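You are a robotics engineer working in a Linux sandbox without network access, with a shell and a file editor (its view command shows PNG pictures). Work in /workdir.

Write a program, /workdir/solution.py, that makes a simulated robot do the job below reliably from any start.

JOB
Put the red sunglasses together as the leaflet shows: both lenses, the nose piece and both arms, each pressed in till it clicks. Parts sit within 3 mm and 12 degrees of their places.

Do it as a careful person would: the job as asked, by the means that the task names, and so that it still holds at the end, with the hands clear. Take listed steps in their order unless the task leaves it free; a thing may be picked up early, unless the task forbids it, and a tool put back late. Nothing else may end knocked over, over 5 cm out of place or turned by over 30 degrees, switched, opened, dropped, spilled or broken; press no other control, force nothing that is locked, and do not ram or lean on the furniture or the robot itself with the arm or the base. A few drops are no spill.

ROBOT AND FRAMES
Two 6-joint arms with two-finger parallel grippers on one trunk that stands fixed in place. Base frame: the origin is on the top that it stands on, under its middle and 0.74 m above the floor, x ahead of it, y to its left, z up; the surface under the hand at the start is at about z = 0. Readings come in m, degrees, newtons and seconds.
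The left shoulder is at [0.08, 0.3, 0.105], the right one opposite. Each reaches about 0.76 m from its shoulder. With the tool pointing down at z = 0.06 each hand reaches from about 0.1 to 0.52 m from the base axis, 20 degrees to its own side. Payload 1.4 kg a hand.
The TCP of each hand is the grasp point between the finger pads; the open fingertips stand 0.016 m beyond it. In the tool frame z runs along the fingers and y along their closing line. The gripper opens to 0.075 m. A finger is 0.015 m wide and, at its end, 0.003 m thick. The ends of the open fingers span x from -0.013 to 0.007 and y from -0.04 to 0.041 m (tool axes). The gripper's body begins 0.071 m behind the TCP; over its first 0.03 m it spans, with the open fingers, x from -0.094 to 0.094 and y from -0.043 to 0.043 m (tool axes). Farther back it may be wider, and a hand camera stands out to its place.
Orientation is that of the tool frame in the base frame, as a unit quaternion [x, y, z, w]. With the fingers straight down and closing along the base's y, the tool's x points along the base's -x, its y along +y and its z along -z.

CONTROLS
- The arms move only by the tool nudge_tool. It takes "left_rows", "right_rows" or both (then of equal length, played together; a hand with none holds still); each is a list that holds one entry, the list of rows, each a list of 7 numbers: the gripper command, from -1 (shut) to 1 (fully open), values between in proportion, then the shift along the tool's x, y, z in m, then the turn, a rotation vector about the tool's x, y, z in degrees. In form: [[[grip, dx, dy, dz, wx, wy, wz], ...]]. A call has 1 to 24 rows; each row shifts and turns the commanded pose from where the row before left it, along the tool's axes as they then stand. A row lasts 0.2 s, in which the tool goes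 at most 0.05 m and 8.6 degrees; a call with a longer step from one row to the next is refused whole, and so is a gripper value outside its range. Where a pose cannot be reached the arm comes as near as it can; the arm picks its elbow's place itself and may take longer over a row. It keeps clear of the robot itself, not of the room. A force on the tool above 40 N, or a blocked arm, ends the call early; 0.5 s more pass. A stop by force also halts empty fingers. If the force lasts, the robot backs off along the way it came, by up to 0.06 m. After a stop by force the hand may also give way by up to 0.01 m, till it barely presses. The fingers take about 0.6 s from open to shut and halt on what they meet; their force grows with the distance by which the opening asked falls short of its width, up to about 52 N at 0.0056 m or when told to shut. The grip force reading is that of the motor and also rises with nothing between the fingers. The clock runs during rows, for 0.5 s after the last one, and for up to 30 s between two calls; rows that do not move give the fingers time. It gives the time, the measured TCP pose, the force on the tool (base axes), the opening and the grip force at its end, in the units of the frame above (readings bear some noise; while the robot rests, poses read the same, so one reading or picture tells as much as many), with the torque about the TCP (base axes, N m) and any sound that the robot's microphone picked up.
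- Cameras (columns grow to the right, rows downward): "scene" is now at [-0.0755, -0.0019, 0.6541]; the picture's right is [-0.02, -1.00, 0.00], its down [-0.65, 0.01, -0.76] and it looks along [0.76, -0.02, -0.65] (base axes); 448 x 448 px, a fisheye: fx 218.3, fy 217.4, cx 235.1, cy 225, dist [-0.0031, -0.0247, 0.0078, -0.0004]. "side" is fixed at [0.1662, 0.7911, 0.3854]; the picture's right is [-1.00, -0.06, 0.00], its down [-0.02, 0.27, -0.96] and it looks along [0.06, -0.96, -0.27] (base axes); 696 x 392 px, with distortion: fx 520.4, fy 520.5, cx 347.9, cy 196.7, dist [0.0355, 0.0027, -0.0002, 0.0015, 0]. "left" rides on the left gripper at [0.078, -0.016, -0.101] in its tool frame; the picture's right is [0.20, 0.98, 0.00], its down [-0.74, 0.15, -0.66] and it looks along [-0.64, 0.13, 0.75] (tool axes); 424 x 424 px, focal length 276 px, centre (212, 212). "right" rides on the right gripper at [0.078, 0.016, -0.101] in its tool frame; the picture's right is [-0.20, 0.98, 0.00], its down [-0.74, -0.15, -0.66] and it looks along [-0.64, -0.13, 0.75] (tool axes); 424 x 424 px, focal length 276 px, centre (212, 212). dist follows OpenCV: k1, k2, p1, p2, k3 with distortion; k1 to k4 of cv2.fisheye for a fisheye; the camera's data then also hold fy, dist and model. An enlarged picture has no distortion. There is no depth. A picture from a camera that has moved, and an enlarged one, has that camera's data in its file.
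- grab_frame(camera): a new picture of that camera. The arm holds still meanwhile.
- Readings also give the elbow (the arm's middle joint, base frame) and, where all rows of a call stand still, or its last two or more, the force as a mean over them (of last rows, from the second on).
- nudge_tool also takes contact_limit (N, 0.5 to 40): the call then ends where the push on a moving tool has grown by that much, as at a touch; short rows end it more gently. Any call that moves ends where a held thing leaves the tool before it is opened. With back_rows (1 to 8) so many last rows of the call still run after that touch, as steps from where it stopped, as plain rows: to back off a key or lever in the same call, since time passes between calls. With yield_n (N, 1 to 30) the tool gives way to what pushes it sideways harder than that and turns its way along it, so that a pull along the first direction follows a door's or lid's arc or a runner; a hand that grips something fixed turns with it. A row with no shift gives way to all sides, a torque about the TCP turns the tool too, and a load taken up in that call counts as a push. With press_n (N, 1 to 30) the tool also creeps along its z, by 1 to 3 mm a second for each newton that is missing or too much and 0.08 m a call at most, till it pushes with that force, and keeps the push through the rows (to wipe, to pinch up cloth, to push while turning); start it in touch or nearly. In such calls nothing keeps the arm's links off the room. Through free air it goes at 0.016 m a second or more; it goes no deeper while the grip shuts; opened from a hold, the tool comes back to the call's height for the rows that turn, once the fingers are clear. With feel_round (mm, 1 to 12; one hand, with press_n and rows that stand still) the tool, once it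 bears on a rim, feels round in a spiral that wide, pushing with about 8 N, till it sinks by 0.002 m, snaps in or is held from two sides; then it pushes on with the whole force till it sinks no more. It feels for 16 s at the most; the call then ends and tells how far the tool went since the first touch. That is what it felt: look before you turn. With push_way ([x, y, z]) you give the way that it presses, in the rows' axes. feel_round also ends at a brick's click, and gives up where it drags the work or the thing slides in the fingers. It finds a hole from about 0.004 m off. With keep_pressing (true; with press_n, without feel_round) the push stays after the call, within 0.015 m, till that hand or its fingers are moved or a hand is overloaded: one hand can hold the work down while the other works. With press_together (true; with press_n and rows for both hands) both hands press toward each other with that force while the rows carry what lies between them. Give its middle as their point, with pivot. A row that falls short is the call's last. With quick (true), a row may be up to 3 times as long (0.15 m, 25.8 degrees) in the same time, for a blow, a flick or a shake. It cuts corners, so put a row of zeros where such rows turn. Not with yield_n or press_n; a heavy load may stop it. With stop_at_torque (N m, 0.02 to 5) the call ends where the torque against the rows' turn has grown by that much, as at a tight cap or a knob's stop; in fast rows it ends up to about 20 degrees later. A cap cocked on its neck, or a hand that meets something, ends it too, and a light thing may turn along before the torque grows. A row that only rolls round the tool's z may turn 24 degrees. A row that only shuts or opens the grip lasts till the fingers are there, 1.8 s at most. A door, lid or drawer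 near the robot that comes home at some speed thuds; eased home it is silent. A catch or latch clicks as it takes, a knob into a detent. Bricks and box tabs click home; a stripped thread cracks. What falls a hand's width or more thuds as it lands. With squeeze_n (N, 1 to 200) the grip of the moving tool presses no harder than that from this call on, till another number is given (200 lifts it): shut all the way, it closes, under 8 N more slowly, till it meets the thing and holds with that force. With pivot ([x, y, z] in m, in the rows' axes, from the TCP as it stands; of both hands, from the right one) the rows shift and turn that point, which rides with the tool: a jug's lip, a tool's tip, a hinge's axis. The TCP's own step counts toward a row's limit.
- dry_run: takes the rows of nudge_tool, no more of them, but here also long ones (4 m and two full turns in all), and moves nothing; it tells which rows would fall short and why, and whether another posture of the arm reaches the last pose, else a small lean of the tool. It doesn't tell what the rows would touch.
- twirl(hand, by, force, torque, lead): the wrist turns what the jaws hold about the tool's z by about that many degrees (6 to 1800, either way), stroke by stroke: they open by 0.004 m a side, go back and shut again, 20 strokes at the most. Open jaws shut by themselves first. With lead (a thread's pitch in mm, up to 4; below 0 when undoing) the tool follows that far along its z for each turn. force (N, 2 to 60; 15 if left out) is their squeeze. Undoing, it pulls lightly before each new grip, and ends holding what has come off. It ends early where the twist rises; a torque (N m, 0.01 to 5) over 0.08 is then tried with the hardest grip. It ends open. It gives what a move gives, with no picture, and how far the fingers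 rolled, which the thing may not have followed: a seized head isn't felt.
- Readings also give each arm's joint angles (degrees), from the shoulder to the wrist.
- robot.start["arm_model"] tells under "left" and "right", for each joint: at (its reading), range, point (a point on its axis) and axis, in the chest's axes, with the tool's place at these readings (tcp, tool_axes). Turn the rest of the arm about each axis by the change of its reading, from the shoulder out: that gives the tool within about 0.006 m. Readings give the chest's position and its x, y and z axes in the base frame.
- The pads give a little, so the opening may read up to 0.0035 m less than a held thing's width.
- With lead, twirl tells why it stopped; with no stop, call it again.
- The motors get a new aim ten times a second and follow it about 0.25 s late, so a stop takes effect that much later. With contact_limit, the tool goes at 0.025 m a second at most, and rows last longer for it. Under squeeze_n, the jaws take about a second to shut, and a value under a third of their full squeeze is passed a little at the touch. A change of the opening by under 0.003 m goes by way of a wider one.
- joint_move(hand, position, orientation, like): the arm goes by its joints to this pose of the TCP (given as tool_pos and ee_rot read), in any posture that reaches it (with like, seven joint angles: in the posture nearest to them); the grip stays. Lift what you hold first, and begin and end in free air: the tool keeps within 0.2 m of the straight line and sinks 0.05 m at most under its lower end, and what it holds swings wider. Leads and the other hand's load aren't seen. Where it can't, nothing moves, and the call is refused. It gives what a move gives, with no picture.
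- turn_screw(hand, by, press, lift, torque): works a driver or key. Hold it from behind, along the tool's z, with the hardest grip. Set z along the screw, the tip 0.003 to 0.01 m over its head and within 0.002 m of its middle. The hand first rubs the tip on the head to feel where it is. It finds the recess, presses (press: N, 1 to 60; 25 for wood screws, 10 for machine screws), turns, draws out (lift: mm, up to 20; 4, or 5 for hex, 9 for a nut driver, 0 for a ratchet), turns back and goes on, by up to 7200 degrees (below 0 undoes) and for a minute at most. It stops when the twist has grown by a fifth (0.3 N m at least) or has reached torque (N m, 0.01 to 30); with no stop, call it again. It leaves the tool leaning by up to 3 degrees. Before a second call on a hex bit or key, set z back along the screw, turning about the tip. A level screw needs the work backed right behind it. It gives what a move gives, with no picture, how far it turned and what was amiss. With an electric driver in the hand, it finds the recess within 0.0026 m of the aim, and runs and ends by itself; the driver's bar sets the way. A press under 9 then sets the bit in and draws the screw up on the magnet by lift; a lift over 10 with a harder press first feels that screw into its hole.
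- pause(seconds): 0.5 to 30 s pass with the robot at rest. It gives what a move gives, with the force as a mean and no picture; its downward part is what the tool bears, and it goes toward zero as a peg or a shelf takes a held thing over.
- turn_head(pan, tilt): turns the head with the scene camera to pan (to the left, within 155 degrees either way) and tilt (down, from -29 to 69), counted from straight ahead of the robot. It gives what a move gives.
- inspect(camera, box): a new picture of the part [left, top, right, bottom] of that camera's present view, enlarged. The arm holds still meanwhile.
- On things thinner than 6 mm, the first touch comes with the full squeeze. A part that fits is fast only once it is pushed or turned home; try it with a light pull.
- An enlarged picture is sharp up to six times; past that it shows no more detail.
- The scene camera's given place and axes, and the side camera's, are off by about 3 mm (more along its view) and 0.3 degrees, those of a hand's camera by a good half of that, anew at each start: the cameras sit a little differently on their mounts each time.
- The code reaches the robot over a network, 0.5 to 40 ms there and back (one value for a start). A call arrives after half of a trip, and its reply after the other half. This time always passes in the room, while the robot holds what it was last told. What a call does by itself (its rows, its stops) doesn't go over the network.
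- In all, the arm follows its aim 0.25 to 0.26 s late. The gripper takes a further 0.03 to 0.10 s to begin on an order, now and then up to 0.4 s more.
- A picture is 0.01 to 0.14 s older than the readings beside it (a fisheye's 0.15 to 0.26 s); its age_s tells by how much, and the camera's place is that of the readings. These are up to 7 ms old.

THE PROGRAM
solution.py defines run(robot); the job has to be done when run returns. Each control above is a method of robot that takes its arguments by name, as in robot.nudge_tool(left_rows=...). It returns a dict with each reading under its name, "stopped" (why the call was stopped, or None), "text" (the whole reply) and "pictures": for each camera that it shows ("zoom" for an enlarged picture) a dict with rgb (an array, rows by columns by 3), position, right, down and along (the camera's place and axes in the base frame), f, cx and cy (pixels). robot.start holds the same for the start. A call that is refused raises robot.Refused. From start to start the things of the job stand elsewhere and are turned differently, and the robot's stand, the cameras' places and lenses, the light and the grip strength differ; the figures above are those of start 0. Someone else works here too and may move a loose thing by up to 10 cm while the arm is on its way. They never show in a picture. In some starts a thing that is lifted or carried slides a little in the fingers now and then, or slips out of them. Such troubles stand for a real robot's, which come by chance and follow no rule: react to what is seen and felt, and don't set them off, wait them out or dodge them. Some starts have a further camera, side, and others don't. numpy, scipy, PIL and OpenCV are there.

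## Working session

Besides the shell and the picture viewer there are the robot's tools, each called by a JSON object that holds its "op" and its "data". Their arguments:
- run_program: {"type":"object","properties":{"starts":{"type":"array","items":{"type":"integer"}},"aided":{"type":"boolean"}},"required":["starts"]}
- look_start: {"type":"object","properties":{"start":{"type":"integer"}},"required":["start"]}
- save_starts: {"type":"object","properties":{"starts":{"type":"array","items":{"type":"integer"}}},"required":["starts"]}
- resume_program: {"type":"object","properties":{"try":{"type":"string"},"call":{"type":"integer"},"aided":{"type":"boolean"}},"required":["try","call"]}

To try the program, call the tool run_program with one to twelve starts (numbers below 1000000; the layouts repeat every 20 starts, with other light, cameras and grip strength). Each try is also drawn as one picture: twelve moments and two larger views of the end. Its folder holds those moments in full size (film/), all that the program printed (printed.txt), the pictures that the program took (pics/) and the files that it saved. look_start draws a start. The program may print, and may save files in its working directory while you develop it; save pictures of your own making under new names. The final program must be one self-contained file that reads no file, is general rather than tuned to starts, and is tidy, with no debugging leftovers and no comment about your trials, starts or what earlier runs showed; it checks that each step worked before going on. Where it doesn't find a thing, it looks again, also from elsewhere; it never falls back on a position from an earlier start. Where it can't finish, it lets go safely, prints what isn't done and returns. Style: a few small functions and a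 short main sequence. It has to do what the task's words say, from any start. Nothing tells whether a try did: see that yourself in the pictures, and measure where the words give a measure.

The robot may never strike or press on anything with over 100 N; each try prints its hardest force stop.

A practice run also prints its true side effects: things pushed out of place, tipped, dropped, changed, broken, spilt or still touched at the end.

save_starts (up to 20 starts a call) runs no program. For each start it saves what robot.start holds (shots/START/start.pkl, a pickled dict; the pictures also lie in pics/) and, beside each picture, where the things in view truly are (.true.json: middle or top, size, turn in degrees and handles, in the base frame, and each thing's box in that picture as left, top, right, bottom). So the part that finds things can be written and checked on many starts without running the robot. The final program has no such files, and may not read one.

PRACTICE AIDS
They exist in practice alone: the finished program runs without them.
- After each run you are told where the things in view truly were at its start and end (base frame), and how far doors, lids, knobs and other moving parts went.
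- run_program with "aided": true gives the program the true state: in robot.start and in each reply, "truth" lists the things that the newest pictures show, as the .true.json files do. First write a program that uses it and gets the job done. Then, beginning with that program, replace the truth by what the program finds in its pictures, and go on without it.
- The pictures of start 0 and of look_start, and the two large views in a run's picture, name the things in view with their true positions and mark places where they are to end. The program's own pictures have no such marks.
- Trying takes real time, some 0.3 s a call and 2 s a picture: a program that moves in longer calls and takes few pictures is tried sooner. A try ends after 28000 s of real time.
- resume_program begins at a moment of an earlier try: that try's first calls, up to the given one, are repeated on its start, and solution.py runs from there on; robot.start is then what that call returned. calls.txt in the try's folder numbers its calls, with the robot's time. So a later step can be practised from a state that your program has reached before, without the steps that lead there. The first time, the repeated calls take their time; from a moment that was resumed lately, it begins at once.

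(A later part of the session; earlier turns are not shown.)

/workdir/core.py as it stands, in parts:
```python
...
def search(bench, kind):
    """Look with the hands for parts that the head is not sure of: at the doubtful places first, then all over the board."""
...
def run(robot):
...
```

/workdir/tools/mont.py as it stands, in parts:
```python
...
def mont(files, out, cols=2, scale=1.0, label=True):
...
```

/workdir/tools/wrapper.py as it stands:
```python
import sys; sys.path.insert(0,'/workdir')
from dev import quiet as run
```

```bash
cd /workdir && cp -r src src_027 && cp core.py fallback_027.py && cp tools/wrapper.py solution.py && grep -n -B14 -A12 "Setback" runs/026_start21/log.txt | cut -c1-200; echo; grep -n -B14 -A12 "Setback" runs/026_start30/log.txt | cut -c1-200
```

```text
84-   072_thing l q0.78 [0.32 0.41 0.67] [0.2 0.4 0.2]
85-   073_thing l q0.84 [ 0.51  0.26 -0.67] [ 0.1  0.2 -0. ]
86-   074_thing l q0.81 [-0.38 -0.66  0.11] [-0.   0.1  0.2]
87-[131 t168] take w 12.7 held [0.27 0.02 0.68] [-0.1  0.1 -0.2]
88-   075_frame l q0.97 [ 1.67 -1.53 -0.49] [0.1 0.8 0.4]
89-[136 t179] go_and_watch right [ 247.7 -201.   114. ] [179.9  24.4 -89.8]
90-   077_frame l q0.96 [-0.04 -0.11 -0.12] [ 0.   0.2 -0. ]
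91-   079_frame r q0.82 [-3.66  0.51 -3.84] [-0.1  0.7  0.6]
92-   081_load l q0.39 [-0.74  0.26 -0.63] [ 0.   0.  -0.1]
93-   082_load l q0.54 [-2.78  0.04  2.16] [-0.3  1.  -0.2]
94-   083_load l q0.50 [1.28 0.09 1.44] [-0.3  1.7 -1.9]
95-   084_load l q0.50 [1.29 0.09 1.45] [-0.3  1.7 -1.9]
96-   085_load l q0.50 [1.28 0.09 1.44] [-0.3  1.7 -1.9]
97-[138 t179] sight_load False err [-2.57  2.02 42.61] [ 0.5 -1.1 -0.4] held [0.27 0.02 0.68] [-0.1  0.1 -0.2]
98:Setback: the nose piece is not to be seen in the hand.
99-[138 t179] back_off 
100-[150] survey frame [272. -32.   8.] -0; arm [ 353. -172.   12.] 0; arm [352. 109.  12.] 1 hints []
101-[150 t190] fit_part  nose piece
102-   086_frame l q0.96 [-0.24 -0.42 -1.13] [0.3 0.9 0.1]
103-[155 t201] go_and_watch right [ 247.8 -201.5  114.5] [179.9  25.1 -89.9]
104-   088_frame l q0.95 [-0.36  0.31  0.5 ] [-0.   0.2  0. ]
105-   090_frame r q0.83 [-2.96  0.66 -2.38] [0.2 0.3 0.7]
106-   092_load l q0.44 [0.79 0.19 0.85] [ 0.   0.2 -0.1]
107-   093_load l q0.60 [1.24 0.08 1.13] [-0.3  2.1 -1.2]
108-   094_load l q0.60 [1.24 0.08 1.13] [-0.3  2.1 -1.2]
109-   095_load l q0.60 [1.24 0.08 1.13] [-0.3  2.1 -1.2]
110-   096_load l q0.60 [1.24 0.08 1.13] [-0.3  2.1 -1.2]

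104-   091_thing r q0.91 [ 0.39 -1.23  0.54] [-0.1  0.2 -0.1]
105-   092_thing r q0.90 [-0.13  0.22 -0.25] [-0.2  0.3 -0.1]
106-   093_thing r q0.90 [ 0.34 -0.55  0.  ] [ 0.1  0.1 -0.1]
107-[149 t175] take w 12.4 held [ 0.53  0.07 -0.36] [ 0.2 -0.   0.2]
108-   094_frame r q0.99 [-0.59  1.46 -0.02] [-0.2  1.6 -0.5]
109-[153 t187] go_and_watch left [295.4 226.  103.4] [179.9  24.9  75.3]
110-   096_frame r q0.99 [-0.33  0.18  0.39] [0.  0.2 0.2]
111-   098_frame l q0.90 [ 0.46  0.59 -3.69] [ 0.3  0.7 -0. ]
112-   100_load r q0.19 [ 0.19 -0.04  0.89] [-0.   0.1  0. ]
113-   101_load r q0.34 [0.6  0.31 1.71] [ 0.1 -2.9 -1.7]
114-   102_load r q0.39 [-5.84 -0.23  0.86] [-0.4 -1.2 -0.4]
115-   103_load r q0.39 [-5.83 -0.2   0.87] [-0.3 -1.1 -0.5]
116-   104_load r q0.39 [-5.81 -0.2   0.87] [-0.3 -1.1 -0.5]
117-[155 t187] sight_load False err [ 1.71 -0.12 42.6 ] [ 0.  -3.   0.6] held [ 0.53  0.07 -0.36] [ 0.2 -0.   0.2]
118:Setback: the nose piece is not to be seen in the hand.
119-[155 t187] back_off 
120-[167] survey frame [274.  14.   8.] 0; arm [ 356. -127.   12.] -1; arm [355. 156.  12.] 0 hints []
121-[167 t198] fit_part  nose piece
122-   105_frame r q0.97 [0.09 0.56 0.18] [-0.2  1.2 -0.2]
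123-[174 t211] go_and_watch left [292.6 228.2 103.9] [-179.7   25.    75. ]
124-   107_frame r q0.97 [ 0.02  0.21 -0.09] [0.  0.3 0. ]
125-   109_frame l q0.91 [ 0.21  0.11 -2.57] [ 0.   0.8 -0.1]
126-   111_load r q0.23 [-0.21  0.02  1.37] [ 0.   0.2 -0. ]
127-   112_load r q0.48 [-1.9   0.43  1.5 ] [ 0.4 -0.1 -2.4]
128-   113_load r q0.63 [-4.7   0.48  1.41] [ 0.   0.7 -3.4]
129-   114_load r q0.63 [-4.7   0.48  1.41] [ 0.   0.7 -3.4]
130-   115_load r q0.63 [-4.7   0.48  1.41] [ 0.   0.7 -3.4]
```

{"op": "run_program", "data": {"starts": [40,41,42,44,45,46,47,48,50,51,52,53]}}

```text
start 40: the program ran to its end; ended at 322 s after 292 calls; force stops 0; side effects: none; picture: runs/028_start40/film.png
truly, at the start (base frame, m): dark lens middle [0.194, 0.07, 0.024], turned -90.0 degrees; sunglasses arm middle [0.297, 0.062, 0.08], turned -90.0 degrees; dark lens middle [0.194, -0.23, 0.024], turned -90.0 degrees; sunglasses arm middle [0.297, -0.218, 0.08], turned -90.0 degrees; nose piece middle [0.322, -0.156, 0.015], turned -29.0 degrees; green work board middle [0.284, -0.08, 0.019], turned -90.0 degrees; sunglasses frame middle [0.224, -0.08, 0.016], turned -90.0 degrees; leaflet middle [0.58, -0.054, 0.133], turned -90.0 degrees; folded grey t-shirt middle [0.1, 0.598, 0.029], turned -89.0 degrees; folded grey t-shirt middle [0.107, 0.601, 0.009], turned -91.0 degrees
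truly, at the end (base frame, m): dark lens middle [0.224, -0.045, 0.012], turned -89.0 degrees; sunglasses arm middle [0.224, -0.011, 0.081], turned -89.0 degrees; dark lens middle [0.224, -0.114, 0.012], turned -90.0 degrees; sunglasses arm middle [0.225, -0.148, 0.081], turned -90.0 degrees; nose piece middle [0.225, -0.08, 0.021], turned -88.0 degrees; green work board middle [0.284, -0.08, 0.019], turned -90.0 degrees; leaflet middle [0.58, -0.054, 0.133], turned -90.0 degrees; sunglasses frame middle [0.224, -0.08, 0.016], turned -90.0 degrees; folded grey t-shirt middle [0.1, 0.598, 0.029], turned -89.0 degrees; folded grey t-shirt middle [0.107, 0.601, 0.009], turned -91.0 degrees
Setback: the nose piece is not to be seen in the hand.
All five parts have clicked in.
calls 292 t 321.7 cpu 24

start 41: the program ran to its end; ended at 310 s after 266 calls; force stops 0; side effects: none; picture: runs/028_start41/film.png
truly, at the start (base frame, m): dark lens middle [0.244, 0.12, 0.024], turned -90.0 degrees; sunglasses arm middle [0.347, 0.112, 0.08], turned -90.0 degrees; dark lens middle [0.244, -0.18, 0.024], turned -90.0 degrees; sunglasses arm middle [0.347, -0.168, 0.08], turned -90.0 degrees; nose piece middle [0.334, 0.031, 0.015], turned 95.0 degrees; green work board middle [0.334, -0.03, 0.019], turned -90.0 degrees; leaflet middle [0.618, -0.068, 0.133], turned -90.0 degrees; sunglasses frame middle [0.274, -0.03, 0.016], turned -90.0 degrees; folded grey t-shirt middle [0.15, 0.648, 0.029], turned -89.0 degrees
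truly, at the end (base frame, m): dark lens middle [0.273, 0.004, 0.012], turned -91.0 degrees; sunglasses arm middle [0.274, 0.038, 0.081], turned -89.0 degrees; dark lens middle [0.274, -0.065, 0.012], turned 90.0 degrees; sunglasses arm middle [0.274, -0.099, 0.081], turned -90.0 degrees; nose piece middle [0.274, -0.031, 0.021], turned -91.0 degrees; green work board middle [0.334, -0.03, 0.019], turned -90.0 degrees; leaflet middle [0.618, -0.068, 0.133], turned -90.0 degrees; sunglasses frame middle [0.273, -0.031, 0.016], turned -90.0 degrees; folded grey t-shirt middle [0.15, 0.648, 0.029], turned -89.0 degrees
All five parts have clicked in.
calls 266 t 310.4 cpu 24

start 42: the program ran to its end; ended at 298 s after 257 calls; force stops 0; side effects: none; picture: runs/028_start42/film.png
truly, at the start (base frame, m): dark lens middle [0.194, 0.07, 0.024], turned -90.0 degrees; sunglasses arm middle [0.297, 0.062, 0.08], turned -90.0 degrees; dark lens middle [0.194, -0.23, 0.024], turned -90.0 degrees; sunglasses arm middle [0.297, -0.218, 0.08], turned -90.0 degrees; green work board middle [0.284, -0.08, 0.019], turned -90.0 degrees; leaflet middle [0.57, -0.064, 0.133], turned -92.0 degrees; sunglasses frame middle [0.224, -0.08, 0.016], turned -90.0 degrees; folded grey t-shirt middle [0.1, 0.598, 0.029], turned -89.0 degrees; folded grey t-shirt middle [0.107, 0.601, 0.009], turned -91.0 degrees
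truly, at the end (base frame, m): dark lens middle [0.224, -0.046, 0.012], turned -91.0 degrees; sunglasses arm middle [0.224, -0.012, 0.081], turned -90.0 degrees; dark lens middle [0.223, -0.115, 0.012], turned -91.0 degrees; sunglasses arm middle [0.224, -0.149, 0.081], turned -91.0 degrees; nose piece middle [0.224, -0.081, 0.021], turned -90.0 degrees; green work board middle [0.284, -0.08, 0.019], turned -90.0 degrees; leaflet middle [0.57, -0.064, 0.133], turned -92.0 degrees; sunglasses frame middle [0.223, -0.08, 0.016], turned -90.0 degrees; folded grey t-shirt middle [0.1, 0.598, 0.029], turned -89.0 degrees; folded grey t-shirt middle [0.107, 0.601, 0.009], turned -91.0 degrees
All five parts have clicked in.
calls 257 t 297.6 cpu 22

start 44: the program ran to its end; ended at 302 s after 270 calls; force stops 0; side effects: none; picture: runs/028_start44/film.png
truly, at the start (base frame, m): dark lens middle [0.244, 0.22, 0.024], turned -90.0 degrees; sunglasses arm middle [0.347, 0.212, 0.08], turned -90.0 degrees; dark lens middle [0.244, -0.08, 0.024], turned -90.0 degrees; sunglasses arm middle [0.347, -0.068, 0.08], turned -90.0 degrees; nose piece middle [0.39, -0.159, 0.015], turned -42.0 degrees; green work board middle [0.334, 0.07, 0.019], turned -90.0 degrees; sunglasses frame middle [0.274, 0.07, 0.016], turned -90.0 degrees; leaflet middle [0.631, 0.044, 0.133], turned -88.0 degrees
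truly, at the end (base frame, m): dark lens middle [0.274, 0.104, 0.012], turned -89.0 degrees; sunglasses arm middle [0.274, 0.138, 0.081], turned -90.0 degrees; dark lens middle [0.274, 0.035, 0.012], turned -89.0 degrees; sunglasses arm middle [0.275, 0.001, 0.081], turned -89.0 degrees; nose piece middle [0.275, 0.07, 0.021], turned -90.0 degrees; green work board middle [0.334, 0.07, 0.019], turned -90.0 degrees; sunglasses frame middle [0.274, 0.07, 0.016], turned -89.0 degrees; leaflet middle [0.631, 0.044, 0.133], turned -88.0 degrees
All five parts have clicked in.
calls 270 t 301.9 cpu 23

start 45: the program ran to its end; ended at 330 s after 294 calls; force stops 0; side effects: none; picture: runs/028_start45/film.png
truly, at the start (base frame, m): dark lens middle [0.244, 0.17, 0.024], turned -90.0 degrees; sunglasses arm middle [0.347, 0.162, 0.08], turned -90.0 degrees; dark lens middle [0.244, -0.13, 0.024], turned -90.0 degrees; sunglasses arm middle [0.347, -0.118, 0.08], turned -90.0 degrees; nose piece middle [0.414, 0.052, 0.015], turned 126.0 degrees; leaflet middle [0.627, 0.129, 0.133], turned -92.0 degrees; green work board middle [0.334, 0.02, 0.019], turned -90.0 degrees; sunglasses frame middle [0.274, 0.02, 0.016], turned -90.0 degrees
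truly, at the end (base frame, m): dark lens middle [0.274, 0.053, 0.012], turned -91.0 degrees; sunglasses arm middle [0.275, 0.087, 0.081], turned -90.0 degrees; dark lens middle [0.274, -0.016, 0.012], turned -91.0 degrees; sunglasses arm middle [0.275, -0.05, 0.081], turned -90.0 degrees; nose piece middle [0.275, 0.019, 0.021], turned -90.0 degrees; leaflet middle [0.627, 0.129, 0.133], turned -92.0 degrees; green work board middle [0.334, 0.02, 0.019], turned -90.0 degrees; sunglasses frame middle [0.274, 0.019, 0.016], turned -90.0 degrees
Setback: the nose piece is not to be seen in the hand.
All five parts have clicked in.
calls 294 t 329.8 cpu 26

start 46: the program ran to its end; ended at 320 s after 280 calls; force stops 0; side effects: none; picture: runs/028_start46/film.png
truly, at the start (base frame, m): dark lens middle [0.244, 0.12, 0.024], turned -90.0 degrees; sunglasses arm middle [0.347, 0.112, 0.08], turned -90.0 degrees; dark lens middle [0.244, -0.18, 0.024], turned -90.0 degrees; sunglasses arm middle [0.347, -0.168, 0.08], turned -90.0 degrees; nose piece middle [0.417, 0.093, 0.015], turned 151.0 degrees; green work board middle [0.334, -0.03, 0.019], turned -90.0 degrees; sunglasses frame middle [0.274, -0.03, 0.016], turned -90.0 degrees; leaflet middle [0.628, -0.026, 0.133], turned -87.0 degrees; folded grey t-shirt middle [0.15, 0.648, 0.029], turned -89.0 degrees
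truly, at the end (base frame, m): dark lens middle [0.274, 0.004, 0.012], turned -91.0 degrees; sunglasses arm middle [0.275, 0.038, 0.081], turned -90.0 degrees; dark lens middle [0.274, -0.065, 0.012], turned -90.0 degrees; sunglasses arm middle [0.275, -0.099, 0.081], turned -90.0 degrees; nose piece middle [0.275, -0.03, 0.021], turned -90.0 degrees; green work board middle [0.334, -0.03, 0.019], turned -90.0 degrees; sunglasses frame middle [0.274, -0.03, 0.016], turned -90.0 degrees; leaflet middle [0.628, -0.026, 0.133], turned -87.0 degrees; folded grey t-shirt middle [0.15, 0.648, 0.029], turned -89.0 degrees
Setback: the nose piece is not to be seen in the hand.
All five parts have clicked in.
calls 280 t 319.9 cpu 26

start 47: the program ran to its end; ended at 310 s after 287 calls; force stops 0; side effects: none; picture: runs/028_start47/film.png
truly, at the start (base frame, m): dark lens middle [0.244, 0.17, 0.024], turned -90.0 degrees; sunglasses arm middle [0.347, 0.162, 0.08], turned -90.0 degrees; dark lens middle [0.244, -0.13, 0.024], turned -90.0 degrees; sunglasses arm middle [0.347, -0.118, 0.08], turned -90.0 degrees; nose piece middle [0.396, -0.176, 0.015], turned -179.0 degrees; green work board middle [0.334, 0.02, 0.019], turned -90.0 degrees; sunglasses frame middle [0.274, 0.02, 0.016], turned -90.0 degrees; leaflet middle [0.617, -0.024, 0.133], turned -89.0 degrees
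truly, at the end (base frame, m): dark lens middle [0.273, 0.054, 0.012], turned -88.0 degrees; sunglasses arm middle [0.274, 0.088, 0.081], turned -89.0 degrees; dark lens middle [0.274, -0.015, 0.012], turned -91.0 degrees; sunglasses arm middle [0.275, -0.049, 0.081], turned -89.0 degrees; nose piece middle [0.275, 0.02, 0.021], turned -90.0 degrees; green work board middle [0.334, 0.02, 0.019], turned -90.0 degrees; sunglasses frame middle [0.274, 0.02, 0.016], turned -89.0 degrees; leaflet middle [0.617, -0.024, 0.133], turned -89.0 degrees
All five parts have clicked in.
calls 287 t 310.2 cpu 25

start 48: the program ran to its end; ended at 320 s after 284 calls; force stops 0; side effects: none; picture: runs/028_start48/film.png
truly, at the start (base frame, m): dark lens middle [0.194, 0.12, 0.024], turned -90.0 degrees; sunglasses arm middle [0.297, 0.112, 0.08], turned -90.0 degrees; dark lens middle [0.194, -0.18, 0.024], turned -90.0 degrees; sunglasses arm middle [0.297, -0.168, 0.08], turned -90.0 degrees; nose piece middle [0.14, 0.156, 0.015], turned 101.0 degrees; leaflet middle [0.571, 0.095, 0.133], turned -89.0 degrees; green work board middle [0.284, -0.03, 0.019], turned -90.0 degrees; sunglasses frame middle [0.224, -0.03, 0.016], turned -90.0 degrees
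truly, at the end (base frame, m): dark lens middle [0.223, 0.006, 0.012], turned -90.0 degrees; sunglasses arm middle [0.224, 0.04, 0.081], turned -90.0 degrees; dark lens middle [0.224, -0.063, 0.012], turned -89.0 degrees; sunglasses arm middle [0.225, -0.097, 0.081], turned -90.0 degrees; nose piece middle [0.224, -0.029, 0.021], turned -90.0 degrees; leaflet middle [0.571, 0.095, 0.133], turned -89.0 degrees; green work board middle [0.284, -0.03, 0.019], turned -90.0 degrees; sunglasses frame middle [0.223, -0.029, 0.016], turned -90.0 degrees
All five parts have clicked in.
calls 284 t 320.1 cpu 24

start 50: the program ran to its end; ended at 310 s after 268 calls; force stops 0; side effects: none; picture: runs/028_start50/film.png
truly, at the start (base frame, m): dark lens middle [0.244, 0.17, 0.024], turned -90.0 degrees; sunglasses arm middle [0.347, 0.162, 0.08], turned -90.0 degrees; dark lens middle [0.244, -0.13, 0.024], turned -90.0 degrees; sunglasses arm middle [0.347, -0.118, 0.08], turned -90.0 degrees; nose piece middle [0.296, -0.153, 0.015], turned 92.0 degrees; green work board middle [0.334, 0.02, 0.019], turned -90.0 degrees; sunglasses frame middle [0.274, 0.02, 0.016], turned -90.0 degrees; leaflet middle [0.627, 0.05, 0.133], turned -91.0 degrees
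truly, at the end (base frame, m): dark lens middle [0.274, 0.054, 0.012], turned 91.0 degrees; sunglasses arm middle [0.274, 0.088, 0.081], turned -89.0 degrees; dark lens middle [0.275, -0.015, 0.012], turned -89.0 degrees; sunglasses arm middle [0.276, -0.049, 0.081], turned -89.0 degrees; nose piece middle [0.275, 0.019, 0.021], turned -86.0 degrees; green work board middle [0.334, 0.02, 0.019], turned -90.0 degrees; sunglasses frame middle [0.274, 0.02, 0.016], turned -89.0 degrees; leaflet middle [0.627, 0.05, 0.133], turned -91.0 degrees
All five parts have clicked in.
calls 268 t 309.7 cpu 22

start 51: the program ran to its end; ended at 232 s after 216 calls; force stops 0; side effects: none; picture: runs/028_start51/film.png
truly, at the start (base frame, m): dark lens middle [0.244, 0.12, 0.024], turned -90.0 degrees; sunglasses arm middle [0.347, 0.112, 0.08], turned -90.0 degrees; dark lens middle [0.244, -0.18, 0.024], turned -90.0 degrees; sunglasses arm middle [0.347, -0.168, 0.08], turned -90.0 degrees; nose piece middle [0.156, -0.057, 0.01], turned 167.0 degrees; green work board middle [0.334, -0.03, 0.019], turned -90.0 degrees; sunglasses frame middle [0.274, -0.03, 0.016], turned -90.0 degrees; leaflet middle [0.617, 0.028, 0.133], turned -90.0 degrees; folded grey t-shirt middle [0.15, 0.648, 0.029], turned -89.0 degrees
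truly, at the end (base frame, m): dark lens middle [0.274, 0.004, 0.012], turned -89.0 degrees; sunglasses arm middle [0.347, 0.112, 0.08], turned -90.0 degrees; dark lens middle [0.274, -0.065, 0.012], turned -90.0 degrees; sunglasses arm middle [0.347, -0.168, 0.08], turned -90.0 degrees; nose piece middle [0.153, -0.058, 0.007], turned 95.0 degrees; green work board middle [0.334, -0.03, 0.019], turned -90.0 degrees; sunglasses frame middle [0.274, -0.03, 0.016], turned -90.0 degrees; leaflet middle [0.617, 0.028, 0.133], turned -90.0 degrees; folded grey t-shirt middle [0.15, 0.648, 0.029], turned -89.0 degrees
Setback: no way to take the nose piece.
Setback: no way to take the nose piece.
Setback: no way to take the nose piece.
Setback: no way to take the nose piece.
Setback: no way to take the nose piece.
Not fitted: nose piece, left arm, right arm
calls 216 t 231.6 cpu 54

start 52: the program ran to its end; ended at 286 s after 243 calls; force stops 0; side effects: none; picture: runs/028_start52/film.png
truly, at the start (base frame, m): dark lens middle [0.244, 0.07, 0.024], turned -90.0 degrees; sunglasses arm middle [0.347, 0.062, 0.08], turned -90.0 degrees; dark lens middle [0.244, -0.23, 0.024], turned -90.0 degrees; sunglasses arm middle [0.347, -0.218, 0.08], turned -90.0 degrees; nose piece middle [0.448, -0.239, 0.015], turned -12.0 degrees; green work board middle [0.334, -0.08, 0.019], turned -90.0 degrees; sunglasses frame middle [0.274, -0.08, 0.016], turned -90.0 degrees; leaflet middle [0.629, -0.041, 0.133], turned -89.0 degrees; folded grey t-shirt middle [0.15, 0.598, 0.029], turned -89.0 degrees; folded grey t-shirt middle [0.157, 0.601, 0.009], turned -91.0 degrees
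truly, at the end (base frame, m): dark lens middle [0.273, -0.046, 0.012], turned -91.0 degrees; sunglasses arm middle [0.274, -0.012, 0.081], turned -89.0 degrees; dark lens middle [0.274, -0.115, 0.012], turned -89.0 degrees; sunglasses arm middle [0.275, -0.149, 0.081], turned -90.0 degrees; nose piece middle [0.274, -0.081, 0.021], turned -89.0 degrees; green work board middle [0.334, -0.08, 0.019], turned -90.0 degrees; sunglasses frame middle [0.274, -0.081, 0.016], turned -89.0 degrees; leaflet middle [0.629, -0.041, 0.133], turned -89.0 degrees; folded grey t-shirt middle [0.15, 0.598, 0.029], turned -89.0 degrees; folded grey t-shirt middle [0.157, 0.601, 0.009], turned -91.0 degrees
All five parts have clicked in.
calls 243 t 286.0 cpu 20

start 53: the program ran to its end; ended at 296 s after 259 calls; force stops 0; side effects: none; picture: runs/028_start53/film.png
truly, at the start (base frame, m): dark lens middle [0.244, 0.12, 0.024], turned -90.0 degrees; sunglasses arm middle [0.347, 0.112, 0.08], turned -90.0 degrees; dark lens middle [0.244, -0.18, 0.024], turned -90.0 degrees; sunglasses arm middle [0.347, -0.168, 0.08], turned -90.0 degrees; nose piece middle [0.283, 0.208, 0.015], turned -69.0 degrees; green work board middle [0.334, -0.03, 0.019], turned -90.0 degrees; sunglasses frame middle [0.274, -0.03, 0.016], turned -90.0 degrees; leaflet middle [0.626, -0.067, 0.133], turned -91.0 degrees; folded grey t-shirt middle [0.15, 0.648, 0.029], turned -89.0 degrees
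truly, at the end (base frame, m): dark lens middle [0.273, 0.005, 0.012], turned -89.0 degrees; sunglasses arm middle [0.274, 0.039, 0.081], turned -91.0 degrees; dark lens middle [0.273, -0.064, 0.012], turned -90.0 degrees; sunglasses arm middle [0.274, -0.098, 0.081], turned -89.0 degrees; nose piece middle [0.274, -0.03, 0.021], turned -91.0 degrees; green work board middle [0.334, -0.03, 0.019], turned -90.0 degrees; sunglasses frame middle [0.273, -0.03, 0.016], turned -90.0 degrees; leaflet middle [0.626, -0.067, 0.133], turned -91.0 degrees; folded grey t-shirt middle [0.15, 0.648, 0.029], turned -89.0 degrees
All five parts have clicked in.
calls 259 t 295.8 cpu 22
```

```bash
cd /workdir && grep -v "_frame\|_load" runs/028_start51/log.txt | sed -n '20,200p' | cut -c1-220; ls runs/028_start51/*.jpg | tail -20; for s in 40 45 46; do grep -B8 "Setback" runs/028_start$s/log.txt | grep load | cut -c1-150; done
```

```text
   041_thing r q0.91 [-0.37  0.21 -0.21] [-0.   0.2 -0.1]
[83 t99] take w 38.6 held [-0.22  0.23  1.37] [-0.2 -0.2 -0.2]
[103] !! nudge_tool None ['heard: snap'] [0.4, 0.0, -0.4] [2.3, 2.9, 6.6]
[103 t123] clicks 5 True heard: snap F [2.3, 2.9, 6.6] [276.8 -63.7  27.7] [-179.8    0.5  -89.8]
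[105 t126] fit_part  nose piece
[107 t129] go_and_watch right [205.8 -97.7  60.6] [-179.7   10.2  -29.8]
[108 t129] look_closely 
[113 t142] go_and_watch right [420.9 -88.7  62.3] [-179.9   10.   -74.9]
[114 t142] look_closely 
[115 t144] go_and_watch right [316.8 -67.4  60.1] [179.8  10.2 -30.1]
   073_close nose piece q0.55 [166.8 -51.2   7.8] [  0.2 -23.3  -2.6]
[117 t144] look_closely 
[119 t149] go_and_watch right [207.9 -73.9  64.6] [-179.6   10.   -15.6]
   074_close nose piece q0.49 [166.5 -82.1   6.1] [ 15.9   5.9 -88.9]
   075_close nose piece q0.93 [159.6 -62.5   2.1] [  25.     3.9 -100.9]
[120 t149] look_closely nose piece [159.6 -62.5   2.1] [  25.     3.9 -100.9]
[120 t149] plan left grip 5 skew 0 at [159.6 -62.5   2.1] [  25.     3.9 -100.9] stop False
[120 t149] hover 
   076_thing l q0.90 [2.57 2.88 1.24] [ 2.  -0.4  0.2]
   077_thing l q0.87 [ 0.6  -0.87  0.74] [ 0.3 -0.3  0.3]
   078_thing l q0.20 [-1.06 -1.   -3.21] [ 1.7 -0.  -0.9]
Setback: the nose piece is not where it was.
[136 t186] back_off 
[152] survey frame [275. -30.   8.] 0; arm [355. 109.  12.] 1; arm [ 355. -169.   12.] -1; nose piece [161. -65.  11.] -90 hints []
[152 t202] fit_part  nose piece
Setback: no way to take the nose piece.
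[152 t202] back_off 
[160] survey frame [275. -30.   8.] 0; arm [355. 109.  12.] 1; arm [ 355. -169.   12.] -1; nose piece [161. -65.  11.] -90 hints []
[160 t206] fit_part  nose piece
Setback: no way to take the nose piece.
[160 t206] back_off 
[168] survey frame [275. -30.   8.] 0; arm [355. 109.  12.] 1; arm [ 355. -169.   12.] -1; nose piece [161. -65.  11.] -90 hints []
[168 t210] fit_part  nose piece
Setback: no way to take the nose piece.
[168 t210] back_off 
[176] survey frame [275. -30.   8.] 0; arm [355. 109.  12.] 1; arm [ 355. -169.   12.] -1; nose piece [161. -65.  11.] -90 hints []
[176 t214] fit_part  nose piece
Setback: no way to take the nose piece.
[176 t214] back_off 
[184] survey frame [275. -30.   8.] 0; arm [355. 109.  12.] 1; arm [ 355. -169.   12.] -1; nose piece [161. -65.  11.] -90 hints []
[184 t217] fit_part  nose piece
Setback: no way to take the nose piece.
[184 t217] back_off 
[192] survey frame [275. -30.   8.] 0; arm [355. 109.  12.] 1; arm [ 355. -169.   12.] -1; nose piece [161. -65.  11.] -90 hints []
[192 t221] fit_part  nose piece
Setback: no way to take the nose piece.
[192 t221] back_off 
[200] survey frame [275. -30.   8.] 0; arm [355. 109.  12.] 1; arm [ 355. -169.   12.] -1; nose piece [161. -65.  11.] -90 hints []
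[200 t224] fit_part  nose piece
Setback: no way to take the nose piece.
[200 t224] back_off 
[208] survey frame [275. -30.   8.] 0; arm [355. 109.  12.] 1; arm [ 355. -169.   12.] -1; nose piece [161. -65.  11.] -90 hints []
[208 t228] fit_part  nose piece
Setback: no way to take the nose piece.
[208 t228] back_off 
[216] survey frame [275. -30.   8.] 0; arm [355. 109.  12.] 1; arm [ 355. -169.   12.] -1; nose piece [161. -65.  11.] -90 hints []
[216 t232] fit_part  nose piece
Setback: no way to take the nose piece.
[216 t232] back_off 
Not fitted: nose piece, left arm, right arm
calls 216 t 231.6 cpu 54
runs/028_start51/055_load.jpg
runs/028_start51/056_load.jpg
runs/028_start51/058_load.jpg
runs/028_start51/059_load.jpg
runs/028_start51/060_load.jpg
runs/028_start51/061_load.jpg
runs/028_start51/062_load.jpg
runs/028_start51/064_load.jpg
runs/028_start51/065_load.jpg
runs/028_start51/066_load.jpg
runs/028_start51/067_load.jpg
runs/028_start51/068_load.jpg
runs/028_start51/069_frame.jpg
runs/028_start51/071_frame.jpg
runs/028_start51/073_close.jpg
runs/028_start51/074_close.jpg
runs/028_start51/075_close.jpg
runs/028_start51/076_thing.jpg
runs/028_start51/077_thing.jpg
runs/028_start51/078_thing.jpg
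   075_load r q0.10 [-0.06 -0.2   0.19] [-0.   0.1  0. ]
   076_load r q0.54 [-6.01  0.01  2.85] [-0.3  6.4  0.8]
   077_load r q0.57 [-6.28 -0.02  2.94] [-0.4  6.1  0.7]
   078_load r q0.57 [-6.28 -0.02  2.94] [-0.4  6.1  0.7]
   079_load r q0.57 [-6.28 -0.02  2.94] [-0.4  6.1  0.7]
[135 t155] sight_load False err [-2.39  0.03 43.7 ] [ 0.2 -2.1 -0.5] held [ 0.53 -0.19  0.3 ] [-0.3 -0.1  0.1]
   069_load l q0.19 [ 0.01 -0.   -0.04] [-0. -0.  0.]
   070_load l q0.41 [1.92 0.06 0.66] [ 0.1  1.4 -0.1]
   071_load l q0.39 [ 2.8   0.14 -1.22] [ 0.   6.5 -0.5]
   072_load l q0.30 [-3.82 -0.43  0.97] [-0.1  1.   0.7]
   073_load l q0.31 [-3.82 -0.44  0.98] [-0.1  1.   0.7]
[140 t166] sight_load False err [-1.25  1.64 43.39] [ 0.8 -2.4 -0. ] held [ 0.75 -0.1  -0.99] [-0.2 -0.1 -0. ]
   111_load l q0.50 [-0.32  0.03  0.63] [-0.   0.1  0. ]
   112_load l q0.50 [-0.84 -0.07  1.81] [-0.1 -0.8  0.8]
   113_load l q0.49 [ 0.98  0.19 -1.41] [0.2 6.7 0.1]
   114_load l q0.49 [ 0.87  0.11 -1.37] [ 0.1  7.6 -0.2]
   115_load l q0.49 [ 0.92  0.14 -1.38] [ 0.1  7.2 -0. ]
[146 t171] sight_load False err [-0.84  1.98 40.47] [ 0.5 -2.6  0.2] held [-0.43 -0.18  0.95] [0.3 0.  0.2]
```

```bash
cd /workdir && cat tools/mont.py && python tools/mont.py /tmp/m.png 1 1 runs/026_start21/082_load.jpg runs/026_start30/101_load.jpg runs/026_start30/113_load.jpg
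```

```text
import sys
from PIL import Image, ImageDraw
def mont(files, out, cols=2, scale=1.0, label=True):
    ims=[Image.open(f).convert('RGB') for f in files]
    ims=[i.resize((int(i.width*scale),int(i.height*scale)),Image.LANCZOS) for i in ims]
    w=max(i.width for i in ims); h=max(i.height for i in ims)
    rows=(len(ims)+cols-1)//cols
    M=Image.new('RGB',(w*min(cols,len(ims)),h*rows))
    for k,i in enumerate(ims):
        if label:
            ImageDraw.Draw(i).text((3,3),'/'.join(files[k].split('/')[-3:]).replace('/pics',''),fill=(255,255,0))
        M.paste(i,((k%cols)*w,(k//cols)*h))
    M.save(out)
if __name__=='__main__':
    mont(sys.argv[4:],sys.argv[1],int(sys.argv[2]),float(sys.argv[3]))
```

View /tmp/m.png

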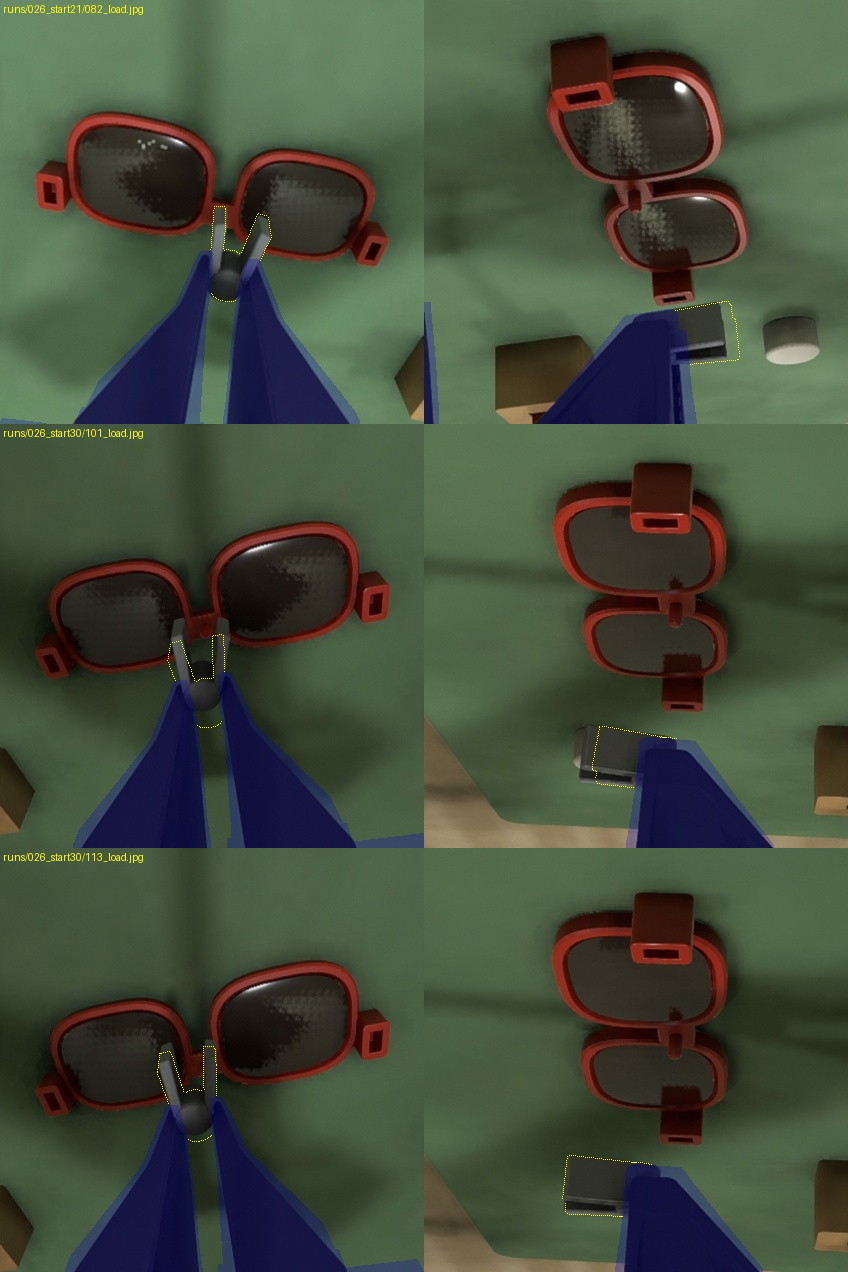

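```bash
cd /workdir && python tools/mont.py /tmp/m.png 3 1 runs/028_start51/07[3-8]_*.jpg; python - <<'E'
import re,glob,numpy as np
# nose sighting qualities
for f in sorted(glob.glob('/workdir/runs/028_start*/log.txt')):
    L=open(f).read().split('\n'); on=False; out=[]; qs=[]
    for l in L:
        if 'fit_part' in l: on='nose' in l
        if on:
            m=re.search(r'_load \w q([\d.]+)',l)
            if m: qs.append(float(m[1]))
            if 'sight_load' in l: out.append(f"{qs[0]:.2f}/{max(qs):.2f}"); qs=[]
            if ' plan ' in l: out.append(re.search(r'plan (.*?) at',l)[1])
            if 'clicks' in l: out.append(re.search(r'clicks (\d+ \w)',l)[1])
    print(f.split('/')[-2],' '.join(out))
E
```

```text
028_start40 right grip 0 skew -30 0.10/0.57 0.10/0.57 0.47/0.71 0.48/0.81 0.63/0.63 5 T
028_start41 left grip 0 skew 15 0.22/0.58 0.55/0.65 0.51/0.72 5 F 0.45/0.82 0.64/0.66 0.68/0.68 0.66/0.73 0.66/0.66 0.71/0.72 5 T
028_start42 right grip 0 skew 15 0.39/0.69 0.65/0.77 0.64/0.65 0.73/0.73 0.64/0.68 0.72/0.76 5 T
028_start44 right grip 0 skew 0 0.38/0.70 0.59/0.79 0.60/0.60 0.64/0.69 5 T
028_start45 left grip 0 skew 0 0.19/0.41 0.21/0.55 0.50/0.51 0.63/0.65 0.56/0.58 0.56/0.70 0.49/0.53 5 T
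028_start46 left grip 0 skew 0 0.50/0.50 0.57/0.57 0.51/0.64 0.67/0.67 0.54/0.74 0.72/0.72 5 T
028_start47 right grip 0 skew 0 0.26/0.66 0.62/0.80 0.72/0.76 0.70/0.70 0.69/0.73 0.82/0.85 0.77/0.79 0.67/0.71 0.73/0.79 5 T
028_start48 left grip 0 skew 0 0.40/0.63 0.50/0.57 0.44/0.61 5 F 0.45/0.66 0.63/0.63 0.55/0.59 0.48/0.59 0.61/0.76 0.54/0.57 0.50/0.57 5 T
028_start50 right grip 0 skew -30 0.15/0.70 0.51/0.71 0.46/0.68 0.48/0.62 5 T
028_start51 left grip 5 skew 0
028_start52 right grip 0 skew 0 0.38/0.62 0.43/0.74 0.44/0.69 5 F 0.48/0.79 8 T
028_start53 left grip 0 skew 0 0.49/0.61 0.52/0.63 0.40/0.46 5 T
```

View /tmp/m.png

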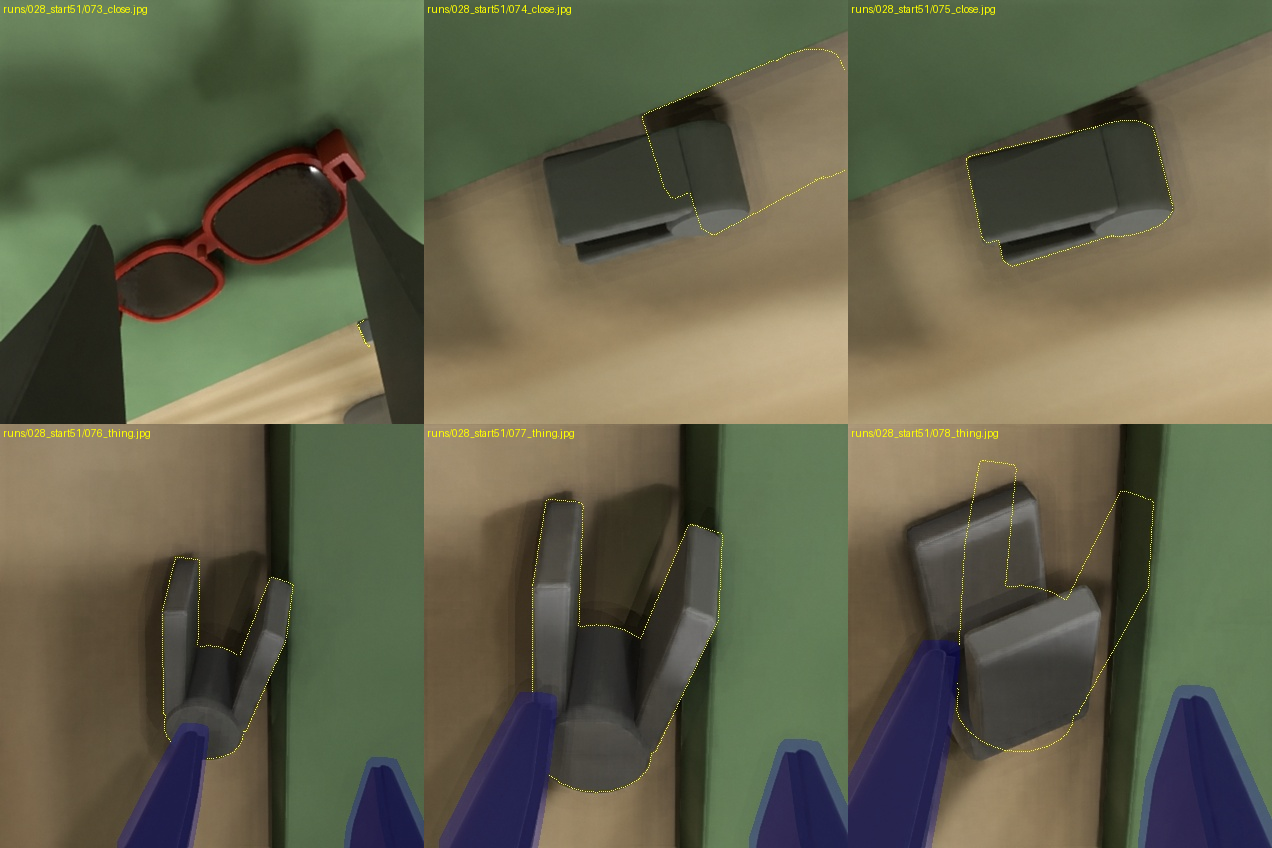

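```bash
cd /workdir && python - <<'E'
import re,glob,subprocess
files=[]
for s in (45,48,53,41):
    f=f'/workdir/runs/028_start{s}/log.txt'
    L=open(f).read().split('\n'); on=False; c=[]; last=None
    for l in L:
        if 'fit_part' in l: on='nose' in l
        if on:
            m=re.search(r'(\d+_load) \w q([\d.]+)',l)
            if m: c.append((float(m[2]),m[1]))
            if 'sight_load' in l: last=max(c); c=[]
            if 'clicks' in l: files.append(f'runs/028_start{s}/{last[1]}.jpg'); print(s,last); break
subprocess.run(['python','tools/mont.py','/tmp/m.png','2','1',*files])
E
```

```text
45 (0.53, '116_load')
48 (0.61, '099_load')
53 (0.46, '080_load')
41 (0.72, '099_load')
```

View /tmp/m.png

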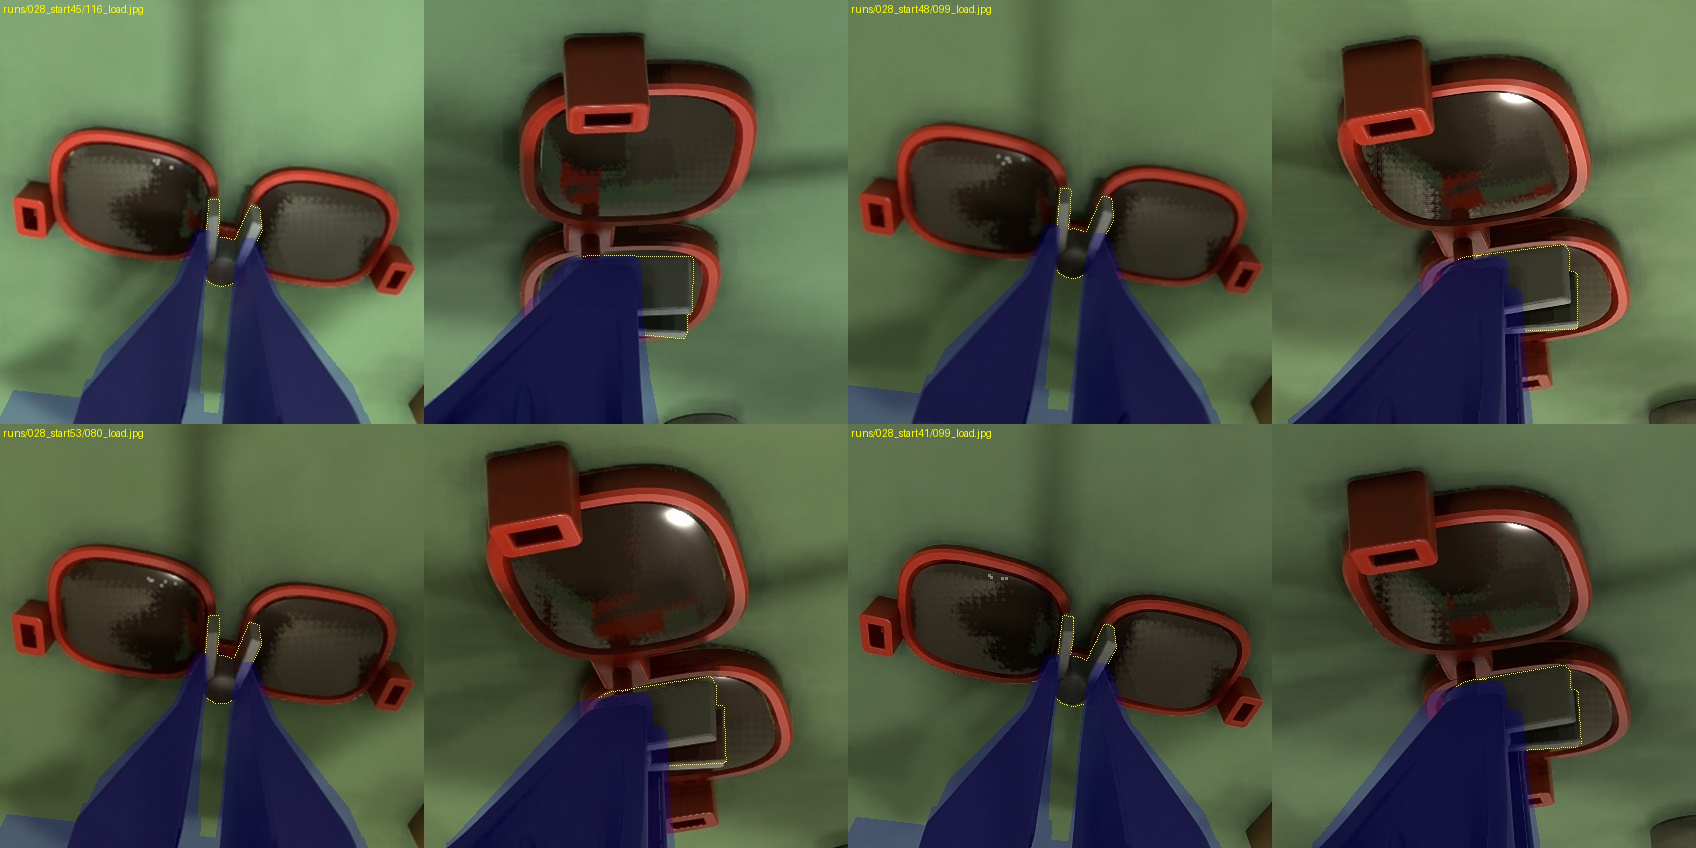

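```bash
cd /workdir && grep -n "^10[5-9]\|^11[0-9]" runs/028_start51/calls.txt | cut -c1-120; ls runs/028_start51/pics | grep png | sed -n '35,60p' | tr '\n' ' '; head -3 runs/028_start51/log.txt | cut -c1-400
```

```text
105:105 125.6 s nudge_tool
106:106 127.3 s nudge_tool
107:107 129.2 s nudge_tool
108:108 129.3 s inspect
109:109 134.2 s nudge_tool
110:110 135.7 s nudge_tool
111:111 137.2 s nudge_tool
112:112 139.5 s nudge_tool
113:113 142.0 s nudge_tool
114:114 142.1 s inspect
115:115 144.5 s nudge_tool
116:116 144.5 s inspect
117:117 144.6 s inspect
118:118 147.4 s nudge_tool
119:119 148.8 s nudge_tool
115_zoom.png 127_zoom.png 135_zoom.png 137_zoom.png 138_zoom.png 141_zoom.png 149_zoom.png 154_zoom.png 160_zoom.png 171_scene.png 172_zoom.png 173_zoom.png 174_zoom.png 175_zoom.png 176_zoom.png 177_zoom.png 179_scene.png 180_zoom.png 181_zoom.png 182_zoom.png 183_zoom.png 184_zoom.png 185_zoom.png 187_scene.png 188_zoom.png 189_zoom.png [8] survey frame [275. -30.   8.] -0; arm [355. 109.  12.] 1; arm [ 355. -169.   12.] -1; lens [247. 118.  19.] 177; lens [ 246. -179.   19.] 0 hints [('nose piece', array([160., -57.,  10.])), ('nose piece', array([ 34., 260.,  10.]))]
[13 t14] go_and_watch left [234.5  53.1  97.9] [-179.9   10.1  104.8]
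   001_frame l q0.96 [-1.59  7.42 -2.79] [ 0.7  1.6 -0.9]
```

```bash
cd /workdir && python tools/mont.py /tmp/m.png 2 1 runs/028_start51/pics/108_zoom.png runs/028_start51/pics/119_zoom.png 2>&1 | tail -1; ls runs/028_start51/pics | grep png | sed -n '25,36p' | tr '\n' ' '
```

```text
FileNotFoundError: [Errno 2] No such file or directory: 'runs/028_start51/pics/119_zoom.png'
067_zoom.png 083_zoom.png 088_zoom.png 092_zoom.png 094_zoom.png 100_zoom.png 101_zoom.png 103_zoom.png 106_zoom.png 108_zoom.png 115_zoom.png 127_zoom.png 
```

```bash
cd /workdir && python tools/mont.py /tmp/m.png 2 1 runs/028_start51/pics/108_zoom.png runs/028_start51/pics/106_zoom.png; cat dbg.py; cat tools/fake.py | head -60
```

```text
from core import *
import pickle
np.set_printoptions(precision=2,suppress=True,linewidth=200)
def fmt(m):
    return f"{np.round(m[:3,3]*1000,1)} {np.round(Rotation.from_matrix(m[:3,:3]).as_euler('xyz',degrees=True),1)}"
def off(a,b):
    o=offset(a,b); return f"{np.round(o[:3]*1000,2)} {np.round(np.degrees(o[3:]),1)}"
def overlay(view,items,scale=1.5):
    im=cv2.resize(view.picture['rgb'],None,fx=scale,fy=scale,interpolation=cv2.INTER_CUBIC)
    for (shape,m),col in zip(items,[(255,255,0),(0,255,255),(255,0,255),(255,255,255)]*3):
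        try: P,_=view.outline(shape,m,2)
        except IndexError: continue
        for u in (view.pixels(place(m,P))+.5)*scale-.5: im[int(round(u[1])),int(round(u[0]))]=col
    return im
def keep(name,view,items,scale=1.5):
    cv2.imwrite(name+'.png',overlay(view,items,scale)[...,::-1])
def say(h,tag=''):
    r=h.reply; extra=[l for l in r['text'].split('\n') if not l.startswith(('t:','left_','right_','chest','head','left joints','right joints'))]
    print(tag,r['t'],fmt(h.pose),'F',r[h.name+'_ft_force'],'w',round(h.width,1),r[h.name+'_gripper_force'],extra)
def truth(reply,name):
    return [pose(np.array([*t['centre'][:2],t['foot_top_z'][0]]))@turn('z',t['yaw']+90) for t in reply['truth'] if t['name']==name]
import sys; sys.path.insert(0,'/workdir'); sys.path.insert(0,'/workdir/tools')
from dbg import *
import glob,time
class R:
    def __init__(s,d): s.d=d; s.k=0; s.start=dict(d['start'],pictures=pickle.load(open(f"shots/{d['n']}/start.pkl",'rb'))['pictures'])
    def turn_head(s,**k): return s.start
    def grab_frame(s,camera): return {'pictures':{'scene':s.d['whole']}}
    def inspect(s,camera,box): s.k+=1; return {'pictures':{'zoom':s.d['tiles'][(s.k-1)%6]}}
def load(s):
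    d=pickle.load(open(glob.glob(f'runs/01[78]_start{s}/survey.pkl')[0],'rb')); d['n']=s; return d
def sheet(ims,cols,out='view/a.png'):
    h=max(i.shape[0] for i in ims); w=max(i.shape[1] for i in ims); ims=[np.pad(i,((0,h-i.shape[0]),(0,w-i.shape[1]),(0,0))) for i in ims]
    ims+=[np.zeros_like(ims[0])]*(-len(ims)%cols)
    cv2.imwrite(out,np.vstack([np.hstack(ims[i:i+cols]) for i in range(0,len(ims),cols)])[...,::-1])
def put(h,m,width=None):
    h.reply=dict(h.reply,**{h.name+'_tool_pos':m[:3,3],h.name+'_ee_rot':Rotation.from_matrix(m[:3,:3]).as_quat()})
    if width: h.reply[h.name+'_width']=width*MM
```

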